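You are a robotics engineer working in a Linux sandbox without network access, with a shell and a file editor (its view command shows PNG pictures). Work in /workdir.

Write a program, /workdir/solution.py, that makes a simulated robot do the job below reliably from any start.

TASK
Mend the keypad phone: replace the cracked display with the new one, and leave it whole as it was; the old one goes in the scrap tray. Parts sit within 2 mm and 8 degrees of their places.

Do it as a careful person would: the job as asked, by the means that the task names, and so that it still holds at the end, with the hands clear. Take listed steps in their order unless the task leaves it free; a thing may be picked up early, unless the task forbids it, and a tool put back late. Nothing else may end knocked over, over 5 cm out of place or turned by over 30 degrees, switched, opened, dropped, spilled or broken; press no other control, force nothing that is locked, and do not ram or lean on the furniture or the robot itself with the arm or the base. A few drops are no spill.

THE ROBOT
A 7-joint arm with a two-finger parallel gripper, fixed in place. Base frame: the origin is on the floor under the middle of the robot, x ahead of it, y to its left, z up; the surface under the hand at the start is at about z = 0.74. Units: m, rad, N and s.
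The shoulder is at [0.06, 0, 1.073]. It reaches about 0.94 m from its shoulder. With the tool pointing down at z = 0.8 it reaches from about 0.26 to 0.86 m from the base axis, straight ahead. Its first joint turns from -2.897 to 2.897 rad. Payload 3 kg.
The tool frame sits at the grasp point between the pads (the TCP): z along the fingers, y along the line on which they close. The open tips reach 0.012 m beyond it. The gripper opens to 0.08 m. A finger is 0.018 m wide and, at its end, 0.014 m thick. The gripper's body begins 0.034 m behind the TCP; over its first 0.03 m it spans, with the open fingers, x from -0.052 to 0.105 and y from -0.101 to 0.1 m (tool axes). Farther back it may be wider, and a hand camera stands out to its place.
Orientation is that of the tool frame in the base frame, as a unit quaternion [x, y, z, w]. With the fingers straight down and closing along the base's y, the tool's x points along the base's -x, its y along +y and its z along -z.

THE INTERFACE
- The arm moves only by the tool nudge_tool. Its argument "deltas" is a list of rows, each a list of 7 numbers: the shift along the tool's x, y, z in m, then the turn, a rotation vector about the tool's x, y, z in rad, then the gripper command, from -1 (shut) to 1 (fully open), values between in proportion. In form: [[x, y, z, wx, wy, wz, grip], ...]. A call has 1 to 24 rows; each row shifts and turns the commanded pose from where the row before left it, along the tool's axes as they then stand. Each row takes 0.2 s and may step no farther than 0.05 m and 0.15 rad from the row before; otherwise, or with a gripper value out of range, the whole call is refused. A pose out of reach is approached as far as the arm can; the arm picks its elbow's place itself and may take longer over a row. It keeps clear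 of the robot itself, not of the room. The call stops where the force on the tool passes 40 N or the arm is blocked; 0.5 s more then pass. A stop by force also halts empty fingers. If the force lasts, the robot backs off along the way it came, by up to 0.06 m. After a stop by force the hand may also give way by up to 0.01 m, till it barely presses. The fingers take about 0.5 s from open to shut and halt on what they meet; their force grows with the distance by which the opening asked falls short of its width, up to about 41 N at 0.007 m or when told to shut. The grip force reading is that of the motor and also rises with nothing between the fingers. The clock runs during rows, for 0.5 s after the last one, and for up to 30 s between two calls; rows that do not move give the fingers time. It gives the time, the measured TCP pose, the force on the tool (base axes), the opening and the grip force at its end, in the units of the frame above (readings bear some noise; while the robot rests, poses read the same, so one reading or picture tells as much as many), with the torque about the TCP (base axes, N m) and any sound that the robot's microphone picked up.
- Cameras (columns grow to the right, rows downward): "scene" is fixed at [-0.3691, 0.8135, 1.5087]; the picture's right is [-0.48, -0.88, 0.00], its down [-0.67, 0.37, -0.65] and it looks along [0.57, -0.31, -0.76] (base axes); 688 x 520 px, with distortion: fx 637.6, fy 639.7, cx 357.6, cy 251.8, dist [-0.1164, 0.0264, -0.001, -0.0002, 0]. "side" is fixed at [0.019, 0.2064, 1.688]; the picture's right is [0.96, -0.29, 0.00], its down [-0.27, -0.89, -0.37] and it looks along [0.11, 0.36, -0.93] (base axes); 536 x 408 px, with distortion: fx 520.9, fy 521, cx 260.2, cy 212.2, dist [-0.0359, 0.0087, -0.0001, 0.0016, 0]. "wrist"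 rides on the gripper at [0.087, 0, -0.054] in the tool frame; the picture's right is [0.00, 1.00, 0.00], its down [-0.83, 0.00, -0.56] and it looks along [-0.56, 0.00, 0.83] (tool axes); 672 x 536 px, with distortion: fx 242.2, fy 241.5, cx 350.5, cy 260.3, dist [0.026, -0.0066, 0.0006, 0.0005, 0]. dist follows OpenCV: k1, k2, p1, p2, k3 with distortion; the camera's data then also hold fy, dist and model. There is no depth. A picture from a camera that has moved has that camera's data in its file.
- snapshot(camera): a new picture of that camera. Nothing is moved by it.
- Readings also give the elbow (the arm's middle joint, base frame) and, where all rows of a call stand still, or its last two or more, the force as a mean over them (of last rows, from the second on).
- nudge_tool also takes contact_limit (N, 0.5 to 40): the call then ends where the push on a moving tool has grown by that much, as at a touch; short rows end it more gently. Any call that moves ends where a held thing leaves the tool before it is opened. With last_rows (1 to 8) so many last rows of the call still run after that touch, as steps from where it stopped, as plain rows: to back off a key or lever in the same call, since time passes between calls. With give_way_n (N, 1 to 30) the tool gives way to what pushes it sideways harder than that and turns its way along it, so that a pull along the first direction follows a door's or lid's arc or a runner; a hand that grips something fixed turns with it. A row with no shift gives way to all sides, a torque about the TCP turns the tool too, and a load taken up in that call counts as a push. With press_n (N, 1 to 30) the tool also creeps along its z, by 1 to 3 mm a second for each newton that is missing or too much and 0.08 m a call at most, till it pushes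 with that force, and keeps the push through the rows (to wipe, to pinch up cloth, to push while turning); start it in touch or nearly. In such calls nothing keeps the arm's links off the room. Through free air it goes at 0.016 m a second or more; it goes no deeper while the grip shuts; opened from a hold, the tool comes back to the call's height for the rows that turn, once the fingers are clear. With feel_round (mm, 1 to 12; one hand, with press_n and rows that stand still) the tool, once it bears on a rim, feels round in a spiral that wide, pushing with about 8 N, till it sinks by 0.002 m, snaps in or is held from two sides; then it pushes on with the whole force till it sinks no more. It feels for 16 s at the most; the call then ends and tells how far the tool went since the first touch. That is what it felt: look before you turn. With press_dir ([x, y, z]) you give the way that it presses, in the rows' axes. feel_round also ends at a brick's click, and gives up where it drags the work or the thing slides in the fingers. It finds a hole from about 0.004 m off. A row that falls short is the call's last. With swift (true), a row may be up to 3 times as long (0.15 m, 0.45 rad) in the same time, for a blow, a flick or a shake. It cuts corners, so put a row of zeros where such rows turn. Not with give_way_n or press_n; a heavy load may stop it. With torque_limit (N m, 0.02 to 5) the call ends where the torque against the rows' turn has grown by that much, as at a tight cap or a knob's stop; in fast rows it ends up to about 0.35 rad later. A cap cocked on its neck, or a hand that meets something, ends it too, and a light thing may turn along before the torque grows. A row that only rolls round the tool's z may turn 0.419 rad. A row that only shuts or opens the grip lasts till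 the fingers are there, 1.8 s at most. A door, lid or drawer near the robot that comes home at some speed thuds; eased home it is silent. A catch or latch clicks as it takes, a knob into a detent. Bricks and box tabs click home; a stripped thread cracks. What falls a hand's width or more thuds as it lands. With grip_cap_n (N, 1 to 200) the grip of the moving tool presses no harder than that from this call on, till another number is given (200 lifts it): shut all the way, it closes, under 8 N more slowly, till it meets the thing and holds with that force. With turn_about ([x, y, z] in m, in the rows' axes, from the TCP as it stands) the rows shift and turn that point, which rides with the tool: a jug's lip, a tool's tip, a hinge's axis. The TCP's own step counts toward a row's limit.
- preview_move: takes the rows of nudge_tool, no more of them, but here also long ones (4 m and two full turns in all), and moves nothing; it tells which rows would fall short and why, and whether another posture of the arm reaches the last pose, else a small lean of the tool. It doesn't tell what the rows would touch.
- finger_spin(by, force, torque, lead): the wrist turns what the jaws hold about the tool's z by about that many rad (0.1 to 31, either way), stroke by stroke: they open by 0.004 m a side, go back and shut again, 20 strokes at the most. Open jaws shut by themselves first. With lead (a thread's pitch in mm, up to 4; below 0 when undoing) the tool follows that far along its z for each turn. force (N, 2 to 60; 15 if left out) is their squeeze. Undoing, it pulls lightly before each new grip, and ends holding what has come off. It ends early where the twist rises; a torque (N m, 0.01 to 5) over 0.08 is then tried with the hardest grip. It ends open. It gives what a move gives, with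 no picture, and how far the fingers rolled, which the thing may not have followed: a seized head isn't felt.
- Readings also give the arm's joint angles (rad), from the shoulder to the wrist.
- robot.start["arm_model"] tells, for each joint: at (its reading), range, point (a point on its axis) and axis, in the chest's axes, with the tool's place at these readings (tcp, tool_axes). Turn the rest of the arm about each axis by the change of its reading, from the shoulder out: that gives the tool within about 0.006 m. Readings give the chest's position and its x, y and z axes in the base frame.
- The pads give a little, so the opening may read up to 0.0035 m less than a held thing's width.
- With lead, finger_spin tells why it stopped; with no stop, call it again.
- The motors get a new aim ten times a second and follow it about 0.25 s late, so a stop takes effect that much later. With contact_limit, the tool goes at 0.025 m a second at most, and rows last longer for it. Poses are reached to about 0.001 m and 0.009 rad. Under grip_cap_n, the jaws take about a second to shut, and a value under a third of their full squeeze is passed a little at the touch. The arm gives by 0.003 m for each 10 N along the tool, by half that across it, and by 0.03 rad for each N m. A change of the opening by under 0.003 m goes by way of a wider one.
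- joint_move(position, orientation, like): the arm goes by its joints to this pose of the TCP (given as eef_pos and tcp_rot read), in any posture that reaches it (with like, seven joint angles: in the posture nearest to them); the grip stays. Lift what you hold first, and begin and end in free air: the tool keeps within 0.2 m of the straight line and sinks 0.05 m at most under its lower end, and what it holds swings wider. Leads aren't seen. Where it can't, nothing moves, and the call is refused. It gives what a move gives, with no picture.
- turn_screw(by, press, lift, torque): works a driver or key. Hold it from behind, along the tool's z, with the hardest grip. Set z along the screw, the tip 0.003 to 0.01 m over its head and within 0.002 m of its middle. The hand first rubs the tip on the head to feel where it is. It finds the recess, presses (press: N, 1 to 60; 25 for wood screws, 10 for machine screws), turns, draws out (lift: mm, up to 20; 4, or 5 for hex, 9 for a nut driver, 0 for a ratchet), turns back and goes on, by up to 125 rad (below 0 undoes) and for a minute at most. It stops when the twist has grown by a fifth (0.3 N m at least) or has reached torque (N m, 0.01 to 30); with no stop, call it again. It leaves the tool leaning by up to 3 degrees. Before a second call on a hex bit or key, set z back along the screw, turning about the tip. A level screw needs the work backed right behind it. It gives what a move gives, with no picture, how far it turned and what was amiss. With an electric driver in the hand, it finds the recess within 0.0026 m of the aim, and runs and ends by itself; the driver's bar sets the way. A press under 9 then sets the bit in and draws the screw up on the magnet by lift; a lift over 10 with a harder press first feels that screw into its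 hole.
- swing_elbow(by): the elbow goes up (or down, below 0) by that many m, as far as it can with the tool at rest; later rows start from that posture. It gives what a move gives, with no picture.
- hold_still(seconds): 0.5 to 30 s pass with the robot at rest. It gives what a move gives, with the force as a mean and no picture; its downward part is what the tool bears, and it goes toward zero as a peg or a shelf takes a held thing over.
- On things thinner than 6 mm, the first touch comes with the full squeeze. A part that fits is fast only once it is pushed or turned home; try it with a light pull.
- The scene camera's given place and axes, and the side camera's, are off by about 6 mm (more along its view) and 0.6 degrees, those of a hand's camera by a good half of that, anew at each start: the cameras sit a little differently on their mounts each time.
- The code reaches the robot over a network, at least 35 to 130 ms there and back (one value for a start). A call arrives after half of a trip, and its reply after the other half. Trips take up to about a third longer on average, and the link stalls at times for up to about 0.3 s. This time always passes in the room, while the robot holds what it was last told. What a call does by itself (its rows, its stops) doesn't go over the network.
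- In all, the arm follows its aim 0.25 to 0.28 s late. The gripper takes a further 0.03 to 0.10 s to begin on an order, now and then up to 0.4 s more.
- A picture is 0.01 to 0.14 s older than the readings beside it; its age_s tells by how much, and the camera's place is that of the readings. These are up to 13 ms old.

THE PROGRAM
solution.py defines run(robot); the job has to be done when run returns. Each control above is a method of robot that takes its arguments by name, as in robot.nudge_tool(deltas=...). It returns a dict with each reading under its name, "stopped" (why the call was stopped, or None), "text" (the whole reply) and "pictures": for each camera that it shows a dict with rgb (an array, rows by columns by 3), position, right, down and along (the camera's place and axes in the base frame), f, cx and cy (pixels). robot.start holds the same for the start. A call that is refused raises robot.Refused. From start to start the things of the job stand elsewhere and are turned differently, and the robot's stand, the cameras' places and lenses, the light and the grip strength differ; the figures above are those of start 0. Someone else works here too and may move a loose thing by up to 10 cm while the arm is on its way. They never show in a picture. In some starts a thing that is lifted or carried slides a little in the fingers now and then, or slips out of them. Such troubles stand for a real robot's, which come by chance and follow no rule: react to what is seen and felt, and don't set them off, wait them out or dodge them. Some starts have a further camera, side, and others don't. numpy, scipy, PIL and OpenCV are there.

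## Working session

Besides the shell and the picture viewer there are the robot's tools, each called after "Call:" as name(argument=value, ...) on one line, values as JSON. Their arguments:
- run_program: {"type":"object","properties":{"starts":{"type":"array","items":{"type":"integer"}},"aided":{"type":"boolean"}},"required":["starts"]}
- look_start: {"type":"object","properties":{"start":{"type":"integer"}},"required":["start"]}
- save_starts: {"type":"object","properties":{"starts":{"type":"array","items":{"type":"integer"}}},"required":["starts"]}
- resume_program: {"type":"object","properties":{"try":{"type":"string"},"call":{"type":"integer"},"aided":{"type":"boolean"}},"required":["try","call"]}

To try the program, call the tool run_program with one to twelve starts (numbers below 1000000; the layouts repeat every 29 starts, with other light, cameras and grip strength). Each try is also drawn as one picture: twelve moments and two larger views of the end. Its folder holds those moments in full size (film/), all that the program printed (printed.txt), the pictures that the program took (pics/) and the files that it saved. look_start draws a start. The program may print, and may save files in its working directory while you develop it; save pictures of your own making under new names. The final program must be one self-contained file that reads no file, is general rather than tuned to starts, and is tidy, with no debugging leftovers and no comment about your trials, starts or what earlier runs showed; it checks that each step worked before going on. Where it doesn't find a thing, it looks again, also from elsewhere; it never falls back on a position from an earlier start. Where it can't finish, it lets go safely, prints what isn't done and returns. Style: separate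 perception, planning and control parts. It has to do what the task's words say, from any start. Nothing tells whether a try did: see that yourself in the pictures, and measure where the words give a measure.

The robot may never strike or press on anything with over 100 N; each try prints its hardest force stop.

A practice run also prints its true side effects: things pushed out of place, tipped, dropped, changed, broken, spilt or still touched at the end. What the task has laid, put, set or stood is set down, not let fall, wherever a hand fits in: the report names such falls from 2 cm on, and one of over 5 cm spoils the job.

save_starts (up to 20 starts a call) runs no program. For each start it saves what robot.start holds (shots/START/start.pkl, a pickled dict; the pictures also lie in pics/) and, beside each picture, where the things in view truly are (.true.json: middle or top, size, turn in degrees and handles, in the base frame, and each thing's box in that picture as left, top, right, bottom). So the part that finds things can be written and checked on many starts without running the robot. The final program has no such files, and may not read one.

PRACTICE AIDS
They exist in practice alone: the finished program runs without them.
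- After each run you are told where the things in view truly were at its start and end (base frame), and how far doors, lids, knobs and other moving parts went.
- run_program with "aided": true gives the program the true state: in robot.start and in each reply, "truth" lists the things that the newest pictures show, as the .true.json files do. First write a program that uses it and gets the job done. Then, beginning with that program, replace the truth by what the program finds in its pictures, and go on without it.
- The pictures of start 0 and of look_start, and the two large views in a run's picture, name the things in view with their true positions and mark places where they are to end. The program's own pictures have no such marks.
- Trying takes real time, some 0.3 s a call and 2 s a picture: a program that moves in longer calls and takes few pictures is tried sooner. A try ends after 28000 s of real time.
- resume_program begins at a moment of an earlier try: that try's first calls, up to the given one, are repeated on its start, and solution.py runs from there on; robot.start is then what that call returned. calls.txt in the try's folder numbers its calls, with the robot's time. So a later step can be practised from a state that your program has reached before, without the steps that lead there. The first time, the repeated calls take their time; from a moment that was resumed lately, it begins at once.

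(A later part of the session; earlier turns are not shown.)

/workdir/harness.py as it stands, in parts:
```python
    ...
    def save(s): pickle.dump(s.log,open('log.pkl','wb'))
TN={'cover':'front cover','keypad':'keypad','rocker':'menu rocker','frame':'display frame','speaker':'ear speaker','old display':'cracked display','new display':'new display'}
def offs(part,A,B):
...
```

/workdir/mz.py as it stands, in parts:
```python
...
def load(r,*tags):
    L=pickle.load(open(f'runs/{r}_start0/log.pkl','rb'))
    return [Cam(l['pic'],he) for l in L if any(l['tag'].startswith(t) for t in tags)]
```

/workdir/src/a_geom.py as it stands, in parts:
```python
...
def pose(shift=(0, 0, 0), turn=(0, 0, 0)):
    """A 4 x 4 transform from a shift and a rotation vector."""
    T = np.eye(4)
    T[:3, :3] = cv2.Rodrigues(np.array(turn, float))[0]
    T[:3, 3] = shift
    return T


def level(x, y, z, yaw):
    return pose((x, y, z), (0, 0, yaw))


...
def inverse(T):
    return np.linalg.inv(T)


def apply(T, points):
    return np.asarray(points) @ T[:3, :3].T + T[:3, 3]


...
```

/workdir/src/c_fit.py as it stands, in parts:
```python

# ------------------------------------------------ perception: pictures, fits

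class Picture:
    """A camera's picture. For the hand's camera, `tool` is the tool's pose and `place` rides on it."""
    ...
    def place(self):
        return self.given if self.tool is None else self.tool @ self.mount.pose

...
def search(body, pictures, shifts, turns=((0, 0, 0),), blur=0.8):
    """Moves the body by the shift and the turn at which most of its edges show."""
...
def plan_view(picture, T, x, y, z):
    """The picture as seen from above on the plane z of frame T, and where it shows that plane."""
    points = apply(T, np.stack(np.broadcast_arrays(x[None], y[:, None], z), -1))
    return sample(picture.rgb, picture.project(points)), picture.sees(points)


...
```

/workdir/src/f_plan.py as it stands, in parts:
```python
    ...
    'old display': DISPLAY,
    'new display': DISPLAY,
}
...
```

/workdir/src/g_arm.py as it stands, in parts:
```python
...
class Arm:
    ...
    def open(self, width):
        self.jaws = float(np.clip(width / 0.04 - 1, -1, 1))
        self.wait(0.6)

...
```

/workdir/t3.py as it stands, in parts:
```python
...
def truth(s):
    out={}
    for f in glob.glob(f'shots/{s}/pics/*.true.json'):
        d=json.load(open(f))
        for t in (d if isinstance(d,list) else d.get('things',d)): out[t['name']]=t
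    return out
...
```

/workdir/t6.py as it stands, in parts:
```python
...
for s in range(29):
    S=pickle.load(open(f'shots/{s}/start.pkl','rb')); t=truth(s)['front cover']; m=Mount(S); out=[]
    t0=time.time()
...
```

```bash
cd /workdir; cat mont.py; cat > t16.py <<'E'
from dv import *
import json
ims=[]
for s in range(29):
    S=pickle.load(open(f'shots/{s}/start.pkl','rb'))
    T={}
    for f in glob.glob(f'shots/{s}/pics/*.true.json'):
        d=json.load(open(f)); d=d if isinstance(d,list) else d.get('things',d)
        for t in d: T[t['name']]=t
    c=T.get('front cover')
    if c is None: print(s,'no cover'); continue
    ph=level(*c['centre'][:2],0.74,c['yaw']*DEG)
    p=Picture(S['pictures']['scene'])
    x=np.arange(-0.45,0.45,0.003); y=np.arange(0.4,-0.25,-0.003)
    rgb,seen=plan_view(p,ph,x,y,0.0)
    im=(rgb*seen[...,None]).astype(np.uint8)[...,::-1].copy()
    for yy,col in((0.14,(0,0,255)),(0,(0,255,0))):
        j=int((0.4-yy)/0.003); im[j,::4]=col
    cv2.putText(im,str(s),(2,14),0,0.5,(255,255,255),1)
    ims.append(im)
    print(s,np.round(c['centre'],3),c['yaw'],'cam',np.round(apply(inverse(ph),p.place[:3,3]),2),{k:np.round(apply(inverse(ph),T[k].get('centre',T[k].get('top')))[:2]*1000).astype(int).tolist() for k in('scrap','new display','fittings board') if k in T})
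while len(ims)%5: ims.append(ims[0]*0)
cv2.imwrite('v/plans.png',np.vstack([np.hstack(ims[i:i+5]) for i in range(0,len(ims),5)]))
E
python t16.py
```

```text
import sys, cv2, numpy as np
def montage(files, cols, out, scale=1.0):
    ims=[cv2.imread(f) if isinstance(f,str) else f for f in files]
    ims=[cv2.resize(i,None,fx=scale,fy=scale,interpolation=cv2.INTER_AREA if scale<1 else cv2.INTER_CUBIC) for i in ims]
    h=max(i.shape[0] for i in ims); w=max(i.shape[1] for i in ims)
    rows=(len(ims)+cols-1)//cols
    M=np.zeros((rows*h,cols*w,3),np.uint8)
    for k,i in enumerate(ims):
        M[(k//cols)*h:(k//cols)*h+i.shape[0],(k%cols)*w:(k%cols)*w+i.shape[1]]=i
    cv2.imwrite(out,M)
if __name__=='__main__':
    montage(sys.argv[4:],int(sys.argv[2]),sys.argv[1],float(sys.argv[3]))
0 [0.12 0.6  0.77] 0.0 cam [-0.49  0.21  0.77] {'scrap': [117, 43], 'new display': [77, -132], 'fittings board': [-370, -20]}
1 [ 0.45 -0.42  0.77] -90.0 cam [-0.64 -0.55  1.15] {'scrap': [155, 55], 'new display': [125, -130], 'fittings board': [-370, -20]}
2 [0.27 0.55 0.77] 0.0 cam [-0.47  0.06  0.72] {'scrap': [155, 55], 'new display': [187, -62]}
3 [0.47 0.5  0.77] 0.0 cam [-0.59 -0.28  0.61] {'scrap': [117, 67], 'new display': [186, -72], 'fittings board': [-370, -20]}
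4 [0.57 0.45 0.77] 0.0 cam [-0.84  0.01  1.  ] {'scrap': [124, 38], 'new display': [120, -114]}
5 [0.57 0.45 0.77] 0.0 cam [-0.84  0.21  0.89] {'scrap': [155, 55], 'new display': [132, -63], 'fittings board': [-370, -20]}
6 [0.57 0.45 0.77] 0.0 cam [-0.49 -0.18  0.78] {'scrap': [155, 55], 'new display': [96, -103]}
7 [0.52 0.45 0.77] 0.0 cam [-0.37 -0.43  0.85] {'scrap': [155, 55], 'new display': [144, -114], 'fittings board': [-370, -20]}
8 [0.52 0.5  0.77] 0.0 cam [-0.48 -0.24  0.88] {'scrap': [155, 55], 'new display': [145, -82]}
9 [0.52 0.55 0.77] 0.0 cam [-0.59  0.15  0.63] {'scrap': [155, 55], 'new display': [123, -130]}
10 [0.12 0.7  0.77] 0.0 cam [-0.49 -0.38  0.72] {'scrap': [155, 55], 'new display': [169, -108]}
11 [0.52 0.55 0.77] 0.0 cam [-0.43 -0.25  0.8 ] {'scrap': [123, 43], 'new display': [114, -116]}
12 [0.47 0.55 0.77] 0.0 cam [-0.4   0.09  0.82] {'scrap': [143, 40], 'new display': [162, -116], 'fittings board': [-370, -20]}
13 [0.52 0.5  0.77] 0.0 cam [-0.9   0.15  1.03] {'scrap': [155, 55], 'new display': [112, -120], 'fittings board': [-370, -20]}
14 [0.47 0.45 0.77] 0.0 cam [-0.59 -0.38  0.61] {'scrap': [116, 45], 'new display': [76, -131], 'fittings board': [-370, -20]}
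15 [0.47 0.5  0.77] 0.0 cam [-0.74 -0.54  0.82] {'scrap': [155, 55], 'new display': [194, -84]}
16 [0.27 0.65 0.77] 0.0 cam [-0.6   0.06  0.79] {'scrap': [155, 55], 'new display': [120, -70], 'fittings board': [-370, -20]}
17 [0.47 0.55 0.77] 0.0 cam [-0.46 -0.32  0.71] {'scrap': [155, 55], 'new display': [176, -84]}
18 [0.37 0.55 0.77] 0.0 cam [-0.73 -0.44  0.93] {'scrap': [155, 55], 'new display': [83, -76]}
19 [0.37 0.5  0.77] 0.0 cam [0.03 0.15 0.58] {'scrap': [155, 55], 'new display': [183, -98], 'fittings board': [-370, -20]}
20 [0.47 0.55 0.77] 0.0 cam [-0.42 -0.49  0.85] {'scrap': [155, 55], 'new display': [140, -132]}
21 [0.27 0.55 0.77] 0.0 cam [-0.46 -0.19  0.8 ] {'scrap': [110, 47], 'new display': [252, 36]}
22 [0.42 0.45 0.77] 0.0 cam [-0.62 -0.36  0.56] {'scrap': [155, 55], 'new display': [156, -62]}
23 [0.57 0.55 0.77] 0.0 cam [-0.61 -0.29  0.91] {'scrap': [117, 55], 'new display': [109, -116], 'fittings board': [-370, -20]}
24 [0.22 0.6  0.77] 0.0 cam [-0.72 -0.41  1.05] {'scrap': [112, 49], 'new display': [98, -135]}
25 [0.65 0.34 0.77] -45.0 cam [-0.49 -0.17  0.85] {'scrap': [154, 55], 'new display': [120, -88], 'fittings board': [-371, -20]}
26 [0.42 0.45 0.77] 0.0 cam [-0.74  0.2   1.04] {'scrap': [142, 43], 'new display': [128, -109], 'fittings board': [-370, -20]}
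27 [0.42 0.5  0.77] 0.0 cam [-0.59  0.2   0.56] {'scrap': [141, 32], 'new display': [122, -97], 'fittings board': [-370, -20]}
28 [0.58 0.41 0.77] -45.0 cam [-0.43 -0.24  0.84] {'scrap': [155, 54], 'new display': [136, -88], 'fittings board': [-371, -20]}
```

View /workdir/v/plans.png

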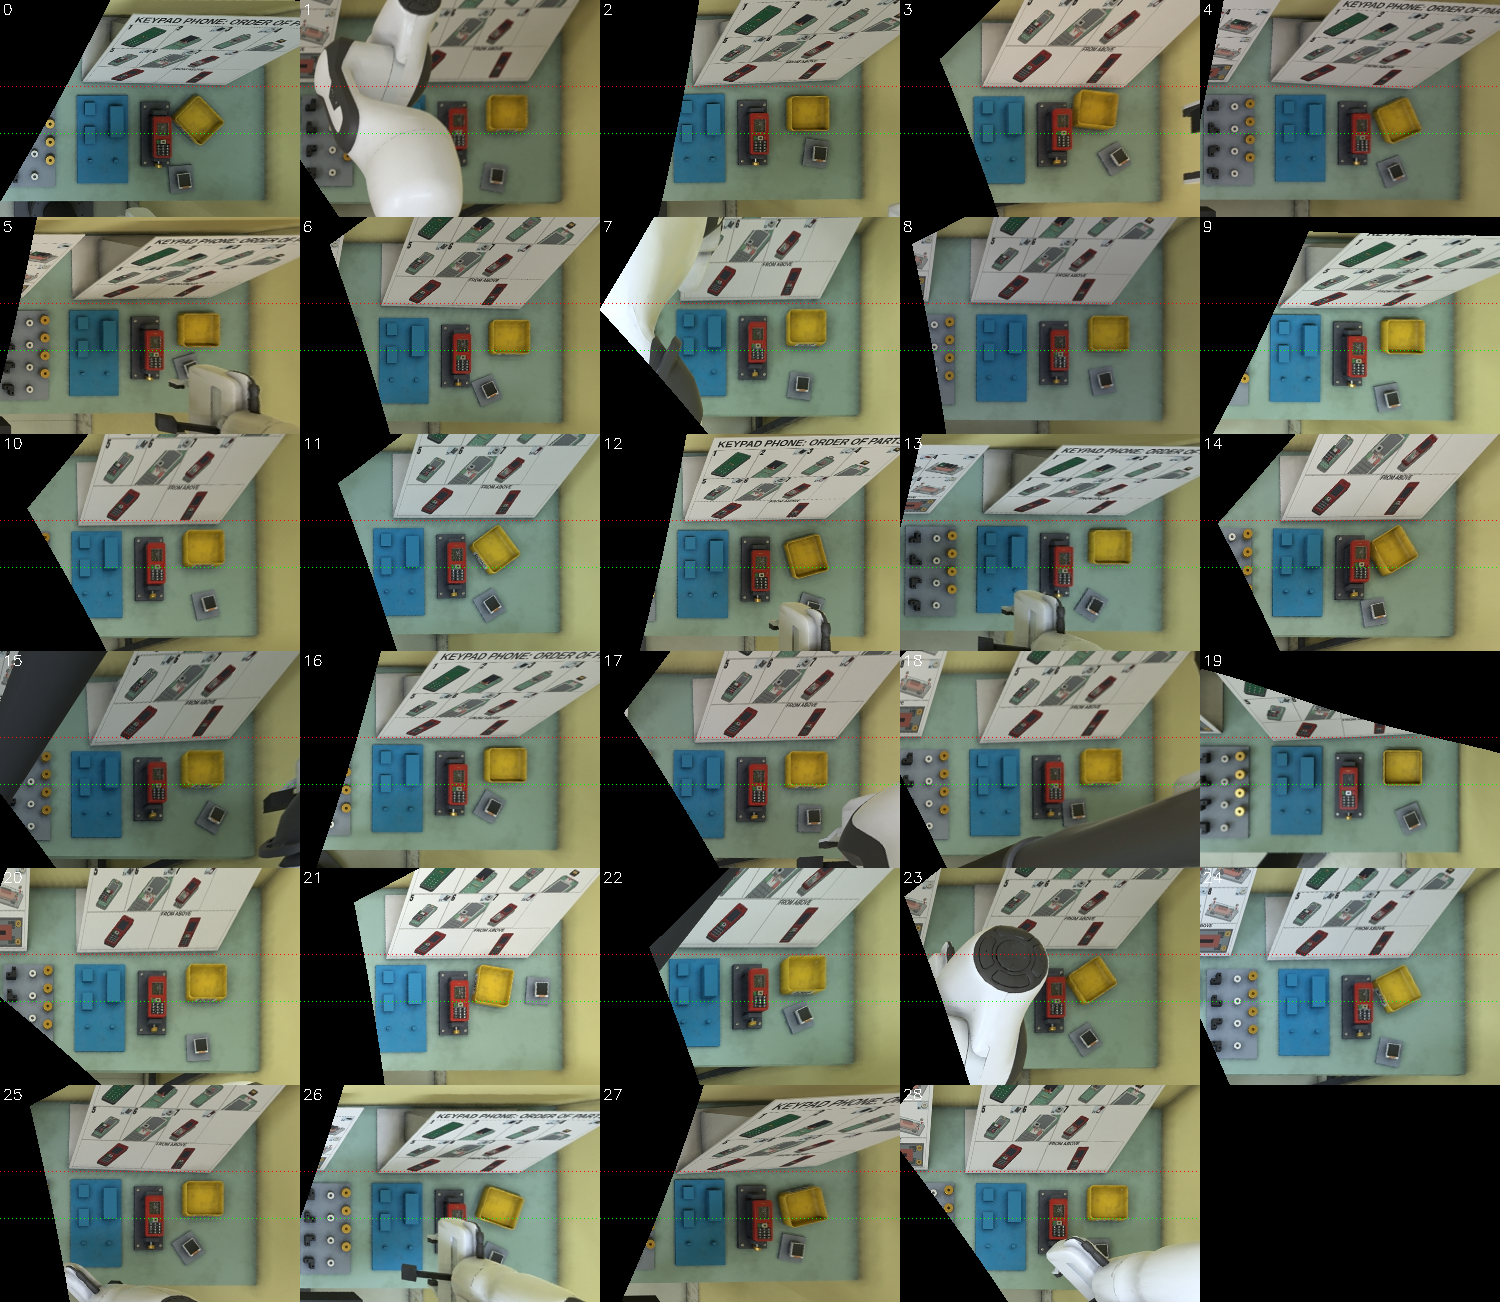

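```bash
cd /workdir; ls runs | grep -E "start21$"; python mont.py v/m.png 3 0.75 shots/21/pics/000_scene.png shots/4/pics/000_scene.png shots/13/pics/000_scene.png shots/7/pics/000_scene.png shots/25/pics/000_scene.png shots/19/pics/000_scene.png
```

```text
(no output)
```

View /workdir/v/m.png

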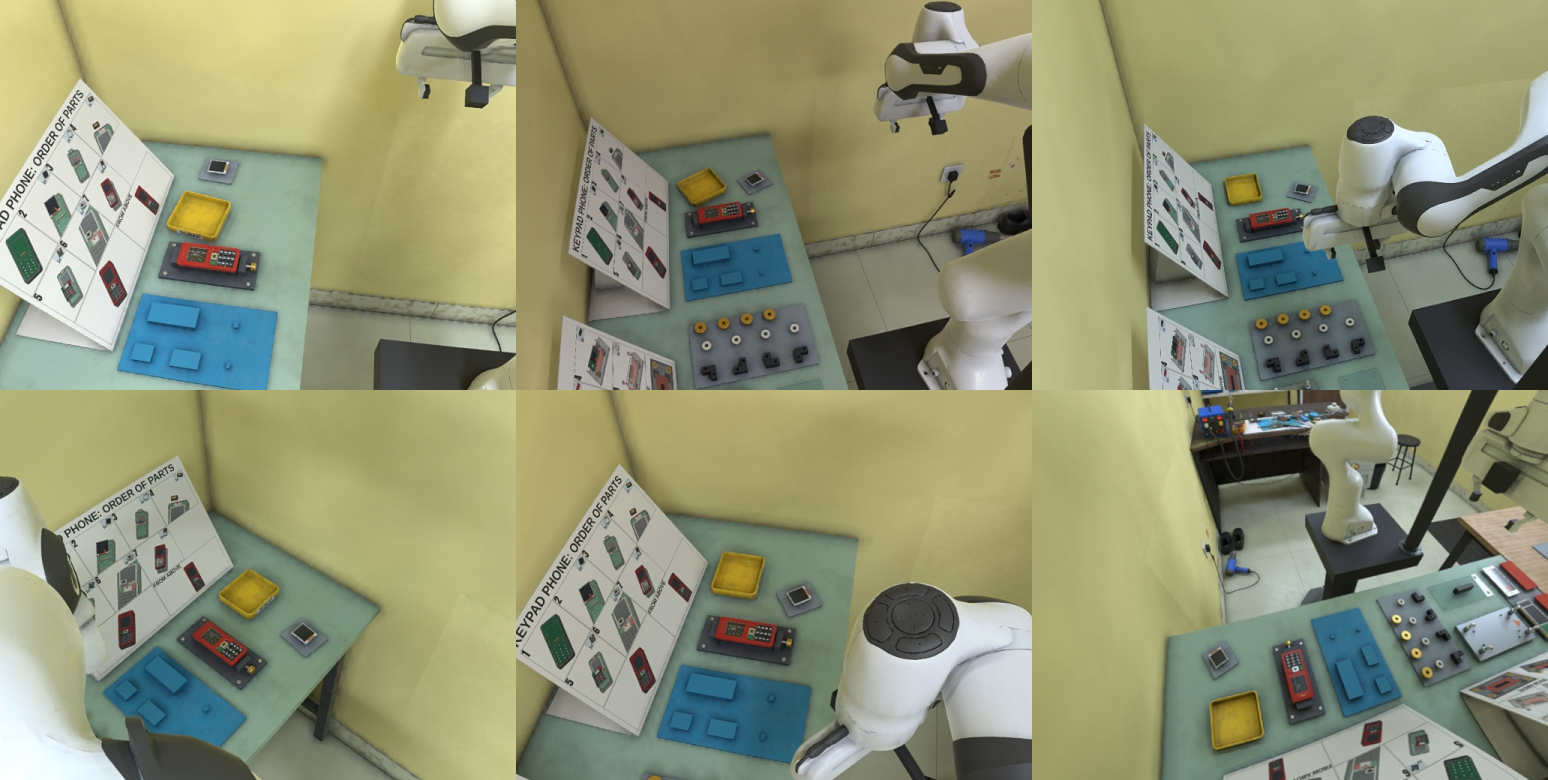

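```bash
cd /workdir; python - <<'E'
import glob,collections
c=collections.defaultdict(list)
for d in glob.glob('runs/*_start*'):
    r,s=d[5:].split('_start'); 
    if int(r)>=15: c[int(s)%29].append(r)
print({k:sorted(v) for k,v in sorted(c.items())}); print('never',[k for k in range(29) if k not in c])
E
cat > t17.py <<'E'
from dv import *
import json
ims=[]
for s in (4,13,21,19,5,26):
    S=pickle.load(open(f'shots/{s}/start.pkl','rb'))
    T={}
    for f in glob.glob(f'shots/{s}/pics/*.true.json'):
        d=json.load(open(f)); d=d if isinstance(d,list) else d.get('things',d)
        for t in d: T[t['name']]=t
    c=T.get('front cover'); print(s,T['new display'])
    ph=level(*c['centre'][:2],0.74,c['yaw']*DEG)
    p=Picture(S['pictures']['scene']); col=[]
    for z,y in ((0,np.arange(0.1,-0.25,-0.001)),(-0.74,np.arange(-0.2,-0.9,-0.002))):
        x=np.arange(0.2,0.45,0.001)
        rgb,seen=plan_view(p,ph,x,y,z)
        im=np.clip(1.3*rgb*seen[...,None],0,255).astype(np.uint8)[...,::-1].copy()
        for xx in (0.3,0.35,0.4): im[::6,int(round((xx-0.2)/0.001))]=(0,0,255)
        col.append(im[:349])
    ims.append(np.vstack(col))
cv2.imwrite('v/m.png',np.hstack(ims))
E
python t17.py
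```

```text
{0: ['015', '016', '026'], 1: ['017', '024', '025'], 2: ['020', '021'], 3: ['020', '026'], 4: ['021', '023'], 5: ['017', '018', '019', '024', '026'], 6: ['021'], 7: ['021', '026'], 8: ['021'], 9: ['021', '022', '023'], 10: ['021', '023'], 11: ['021'], 12: ['021', '026'], 13: ['021'], 14: ['024', '025', '026'], 15: ['024'], 17: ['026'], 19: ['026'], 23: ['017', '023'], 25: ['020', '021'], 28: ['020', '021']}
never [16, 18, 20, 21, 22, 24, 26, 27]
4 {'name': 'new display', 'centre': [0.69, 0.336, 0.755], 'size': [0.036, 0.042, 0.004], 'yaw': 24.0, 'tilt': 0, 'foot_top_z': [0.753, 0.757], 'box': [306, 230, 330, 248]}
13 {'name': 'new display', 'centre': [0.632, 0.38, 0.755], 'size': [0.036, 0.042, 0.004], 'yaw': -29.0, 'tilt': 0, 'foot_top_z': [0.753, 0.757], 'box': [350, 245, 371, 260]}
21 {'name': 'new display', 'centre': [0.522, 0.586, 0.755], 'size': [0.036, 0.042, 0.004], 'yaw': -1.0, 'tilt': 0, 'foot_top_z': [0.753, 0.757], 'box': [277, 213, 305, 232]}
19 {'name': 'new display', 'centre': [0.553, 0.402, 0.755], 'size': [0.036, 0.042, 0.004], 'yaw': 26.0, 'tilt': 0, 'foot_top_z': [0.753, 0.757], 'box': [235, 343, 262, 371]}
5 {'name': 'new display', 'centre': [0.702, 0.387, 0.755], 'size': [0.036, 0.042, 0.004], 'yaw': 19.0, 'tilt': 0, 'foot_top_z': [0.753, 0.757], 'box': [367, 262, 394, 275]}
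26 {'name': 'new display', 'centre': [0.548, 0.341, 0.755], 'size': [0.036, 0.042, 0.004], 'yaw': -23.0, 'tilt': 0, 'foot_top_z': [0.753, 0.757], 'box': [358, 234, 371, 248]}
```

View /workdir/v/m.png

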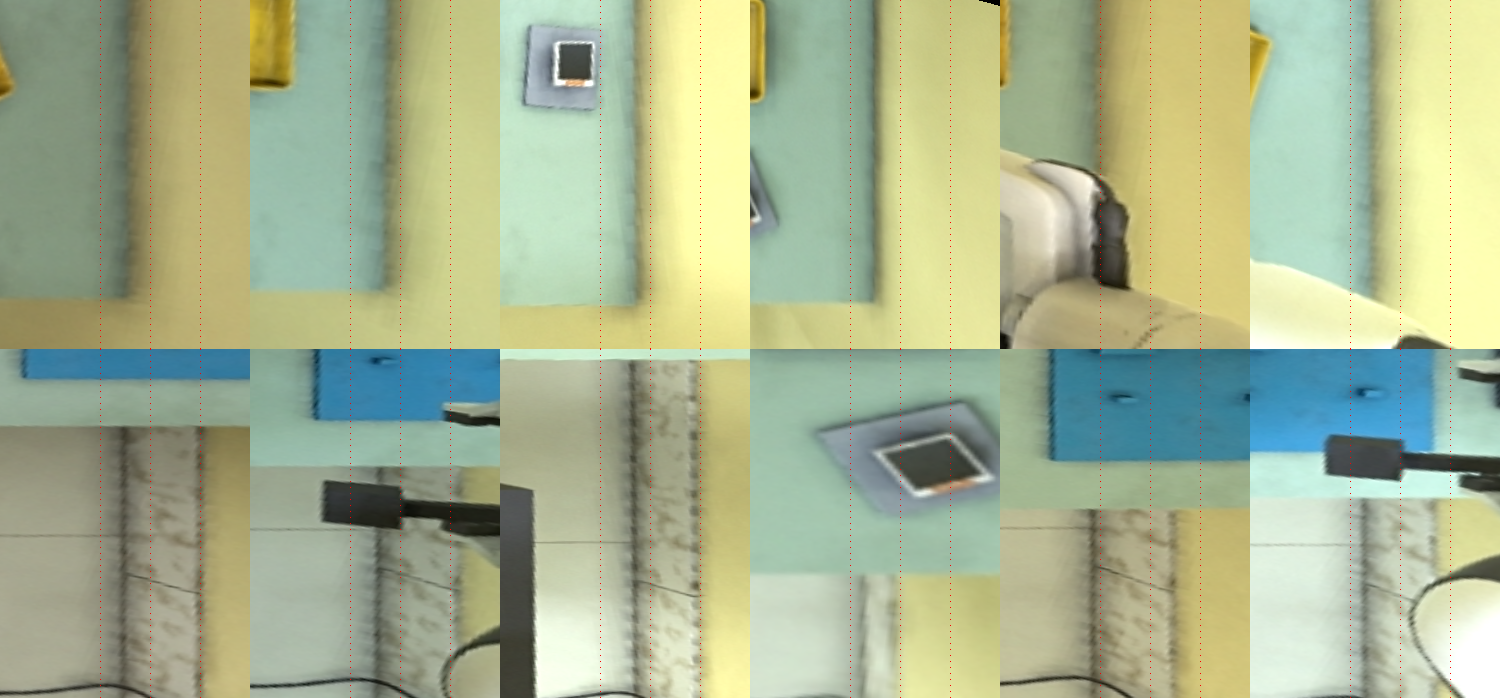

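```bash
cd /workdir; cp -r src old/src_ctx5; cat > t18.py <<'E'
from dv import *
HULL = np.array([(x, side * y, z) for x, y in ((-0.052, 0.04), (-0.035, 0.101), (0.035, 0.101), (0.105, 0.03)) for side in (-1, 1) for z in (-0.034,-0.1)])
N=np.array([(0,-np.cos(36*DEG),np.sin(36*DEG)),(-1,0,0)]); off=np.sum(N*[(0,0.145,-0.03),(0.33,0,0)],1)
for d in sorted(glob.glob('runs/02[0136]*')):
    if not os.path.exists(d+'/state.pkl'): continue
    ph=pickle.load(open(d+'/state.pkl','rb'))['phone']; best=[(9,''),(9,'')]
    for l in open(d+'/moves.txt'):
        m=re.search(r'\[ *(-?[\d.]+) +(-?[\d.]+) +(-?[\d.]+) *\] \[(-?[\d.]+), (-?[\d.]+), (-?[\d.]+), (-?[\d.]+)\]',l)
        if not m: continue
        v=list(map(float,m.groups())); T=pose(np.array(v[:3])*MM,Rotation.from_quat(v[3:]).as_rotvec())
        g=(apply(inverse(ph)@T,HULL)@N.T).min(0)-off
        for i in (0,1): best[i]=min(best[i],(round(g[i]*1000)/1000,' '.join(l.split()[:3])))
    print(d[5:],best)
E
python t18.py
```

```text
Traceback (most recent call last):
  File "/workdir/t18.py", line 7, in <module>
    for l in open(d+'/moves.txt'):
             ~~~~^^^^^^^^^^^^^^^^
FileNotFoundError: [Errno 2] No such file or directory: 'runs/020_start2/moves.txt'
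```

```bash
cd /workdir; sed -i "s#if not os.path.exists(d+'/state.pkl'): continue#if not (os.path.exists(d+'/state.pkl') and os.path.exists(d+'/moves.txt')): continue#" t18.py; python t18.py
```

```text
023_start10 [(0.048, '259 install keypad'), (0.035, '21 7 d')]
023_start23 [(0.047, '221 install keypad'), (0.089, '21 6 d')]
023_start4 [(0.04, '126 scrap old'), (0.042, '21 7 d')]
023_start9 [(0.046, '80 set_aside keypad'), (0.054, '21 6 d')]
026_start0 [(-0.011, '142 set_aside rocker'), (0.036, '165 set_aside rocker')]
026_start12 [(0.082, '115 set_aside cover'), (0.042, '21 7 d')]
026_start14 [(0.012, '229 set_aside speaker'), (0.033, '21 7 d')]
026_start17 [(0.087, '65 set_aside cover'), (0.041, '21 7 d')]
026_start19 [(0.045, '86 set_aside keypad'), (0.038, '21 7 d')]
026_start3 [(0.046, '86 set_aside keypad'), (0.036, '21 7 d')]
026_start5 [(0.03, '199 scrap old'), (0.042, '21 6 d')]
026_start7 [(0.075, '59 set_aside cover'), (0.038, '67 set_aside cover')]
```

```bash
cd /workdir; grep -n "ss\b\|set_aside speaker" runs/026_start14/dev.txt | head -3; awk '/== set_aside speaker/{n++} n>=1 && n<=3' runs/026_start14/dev.txt | cut -c1-200 | head -40; echo; awk '/== set_aside speaker/{n++} n>=1 && n<=2' runs/026_start5/dev.txt | cut -c1-200 | tail -22; head -2 runs/026_start14/dev.txt runs/026_start5/dev.txt | cut -c1-150
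```

```text
10:   grasp #41 miss [-0.54 -0.12 -0.15 -0.08 -0.24  0.21] [470.  450.4 784. ] F [-0.13, 0.19, 0.21] op 0.0493 27.7   t 88.2
13:   lay [349.17 490.02 753.33  -0.19   0.15   0.16] miss [-0.07  0.3  -0.38 -0.15  0.19 -0.1 ] #49
15:   locate cover vs guess [ 0.55  0.24 -0.79  0.54 -0.07  0.2 ] m 0.95 s 1.00 [349.7  490.19 759.95   0.36   0.55] 
== set_aside speaker #155 t=262.8 pic 33
   locate speaker vs guess [ 0.19  0.24 -0.3   0.74  0.83 -0.84] m 0.86 s 1.00 [318.53 371.17 748.    -0.46  12.12] 
      truth ear speaker ([0.386, 0.444, 0.747], -13.0, 180, [0.745, 0.749])
   grip 0.016 part [318.08 321.47 751.95 -11.9    2.28  -0.46] tool [318.89 370.64 757.59   0.01   2.22  -0.7 ]
The speaker: something is in the way of the fingers; trying again.
== recover speaker #162 t=277.3 pic 35
== set_aside speaker #164 t=280.0 pic 35
   locate speaker vs guess [-0.05  0.77 -0.65  1.44 -3.2  -0.19] m 0.88 s 1.00 [318.21 371.69 747.23  -0.35  10.51] 
      truth ear speaker ([0.386, 0.444, 0.747], -13.0, 180, [0.745, 0.749])
   grip 0.008 part [317.94 321.9  749.92 -10.47  -0.93  -0.35] tool [318.27 373.47 756.61  -8.18   8.24  89.29]
The speaker: something is in the way of the fingers; trying again.
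== recover speaker #171 t=294.7 pic 37
== set_aside speaker #173 t=297.6 pic 37
   locate speaker vs guess [ 0.03  0.    0.01 -0.47 -0.03  0.03] m 0.84 s 1.00 [318.24 371.73 747.24  -0.32  10.98] 
      truth ear speaker ([0.386, 0.444, 0.747], -13.0, 180, [0.745, 0.749])
   candidates speaker [(0.8, [328, 361, 750], -1, 30), (0.68, [332, 323, 752], 89, 28), (0.64, [297, 323, 752], -90, 28), (0.61, [296, 356, 751], 85, 23)]
   locate speaker vs guess [ 0.35 -0.1   0.09 -0.42 -4.57 -8.79] m 0.80 s 1.00 [328.   361.27 749.6   -8.67  31.72] 
      truth ear speaker ([0.386, 0.444, 0.747], -13.0, 180, [0.745, 0.749])
   locate speaker vs guess [ -0.47  -4.87  -0.44 -52.27   6.65   5.06] m 0.77 s 1.00 [331.85 322.86 749.09  96.04  25.7 ] 
      truth ear speaker ([0.386, 0.444, 0.747], -13.0, 180, [0.745, 0.749])
   locate speaker vs guess [  0.68  -4.74  -0.44 -53.06 -10.01  -4.01] m 0.84 s 1.00 [296.73 322.75 748.98 -95.33  25.96] 
      truth ear speaker ([0.386, 0.444, 0.747], -13.0, 180, [0.745, 0.749])
   candidates speaker [(0.86, [562, 303, 757], 13, 1), (0.85, [257, 547, 749], -93, 6), (0.83, [538, 298, 757], -171, 1), (0.83, [469, 434, 758], -91, 7)]
   locate speaker vs guess [ 0.3   0.2  -0.74 -2.51  0.18 -0.39] m 0.75 s 1.00 [562.58 303.47 756.32  12.65   1.98] 
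      truth ear speaker ([0.386, 0.444, 0.747], -13.0, 180, [0.745, 0.749])
   candidates speaker [(0.84, [537, 297, 758], -1, 20), (0.79, [563, 303, 756], 15, 6), (0.66, [538, 302, 749], 12, 3), (0.57, [553, 290, 778], 12, 2)]
   locate speaker vs guess [-0.46  0.97 -1.32  0.74 -3.27 -0.12] m 0.77 s 1.00 [537.26 297.82 756.43  -1.15  23.52] 
      truth ear speaker ([0.386, 0.444, 0.747], -13.0, 180, [0.745, 0.749])
   locate speaker vs guess [-0.51  1.38  1.19 34.91  1.71  0.08] m 0.82 s 1.00 [562.59 302.27 756.94  14.06  30.6 ] 
      truth ear speaker ([0.386, 0.444, 0.747], -13.0, 180, [0.745, 0.749])
   locate speaker vs guess [-0.61  0.4  -0.07  4.45 15.78  3.89] m 0.75 s 1.00 [538.17 301.99 748.73  16.51  17.3 ] 
      truth ear speaker ([0.386, 0.444, 0.747], -13.0, 180, [0.745, 0.749])
   locate speaker vs guess [  2.93  -0.87   3.01 -12.28  -0.92   0.5 ] m 0.75 s 1.00 [256.94 543.69 751.24 -91.6    9.06] 
      truth ear speaker ([0.386, 0.444, 0.747], -13.0, 180, [0.745, 0.749])
   candidates speaker [(0.89, [285, 544, 764], 90, 20), (0.82, [254, 508, 757], 85, 10), (0.8, [254, 546, 758], -101, 14), (0.75, [277, 526, 772], 82, 20)]
   locate speaker vs guess [-1.13  6.33  0.62  1.52  0.47  2.7 ] m 0.80 s 1.00 [279.18 542.65 762.91  92.37  18.14] 
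      truth ear speaker ([0.386, 0.444, 0.747], -13.0, 180, [0.745, 0.749])
   locate speaker vs guess [  4.19  -7.53   3.   -48.03 -15.27  -2.05] m 0.59 s 1.00 [259.07 511.16 757.24  85.31  41.52] 
      truth ear speaker ([0.386, 0.444, 0.747], -13.0, 180, [0.745, 0.749])
   locate speaker vs guess [ 0.06 -0.42  0.21 -0.5   0.03  0.52] m 0.80 s 1.00 [ 253.41  545.74  758.09 -100.79   14.11] 

== set_aside speaker #400 t=698.5 pic 79
   locate speaker vs guess [ 1.82  4.51 -2.17  6.95 18.73  0.73] m 0.12 s 1.00 [522.2  460.46 773.71   1.    19.98] 
      truth ear speaker ([0.503, 0.443, 0.746], 0.0, 9, [0.743, 0.749])
   candidates speaker [(0.93, [503, 443, 747], -2, 4), (0.89, [582, 452, 775], -176, 10), (0.86, [557, 454, 770], 0, 4), (0.71, [554, 449, 780], -6, 12)]
   locate speaker vs guess [ 0.12  0.1  -0.27  0.1   0.48 -0.23] m 0.93 s 1.00 [503.42 443.53 747.2   -2.09   4.63] 
      truth ear speaker ([0.503, 0.443, 0.746], 0.0, 9, [0.743, 0.749])
   grip 0.016 part [501.25 393.89 743.09  -2.56   3.85  -2.09] tool [504.28 449.99 756.45  -2.56   3.85  -2.09]
The speaker: something is in the way of the fingers; trying again.
== recover speaker #411 t=721.6 pic 83
== set_aside speaker #413 t=724.5 pic 83
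   locate speaker vs guess [ 0.02 -0.11  0.41 -0.09 -0.09 -0.35] m 0.93 s 1.00 [503.45 443.45 747.62  -2.44   4.6 ] 
      truth ear speaker ([0.503, 0.443, 0.746], 0.0, 9, [0.743, 0.749])
   grip 0.016 part [501.   393.81 743.6   -2.66   3.75  -2.44] tool [504.33 449.91 756.85  -2.66   3.75  -2.44]
The speaker: something is in the way of the fingers; trying again.
== recover speaker #420 t=737.1 pic 85
==> runs/026_start14/dev.txt <==
place_phone [474.45 443.97 774.07   0.     0.    -0.04]
calibrate [array([469.9 , 449.75, 769.23,   0.  ,   0.  ,   0.02]), array([314.67, 434.96, 739.69,   0.  ,   0.  ,   0.05])] mount [ 3.58 -0.1   8.98 

==> runs/026_start5/dev.txt <==
place_phone [576.06 450.63 767.71   0.     0.    -0.42]
calibrate [array([569.95, 449.5 , 770.  ,   0.  ,   0.  ,  -0.  ]), array([414.72, 434.89, 740.18,   0.  ,   0.  ,   0.01])] mount [ 5.25  1.27 -2.24 
```

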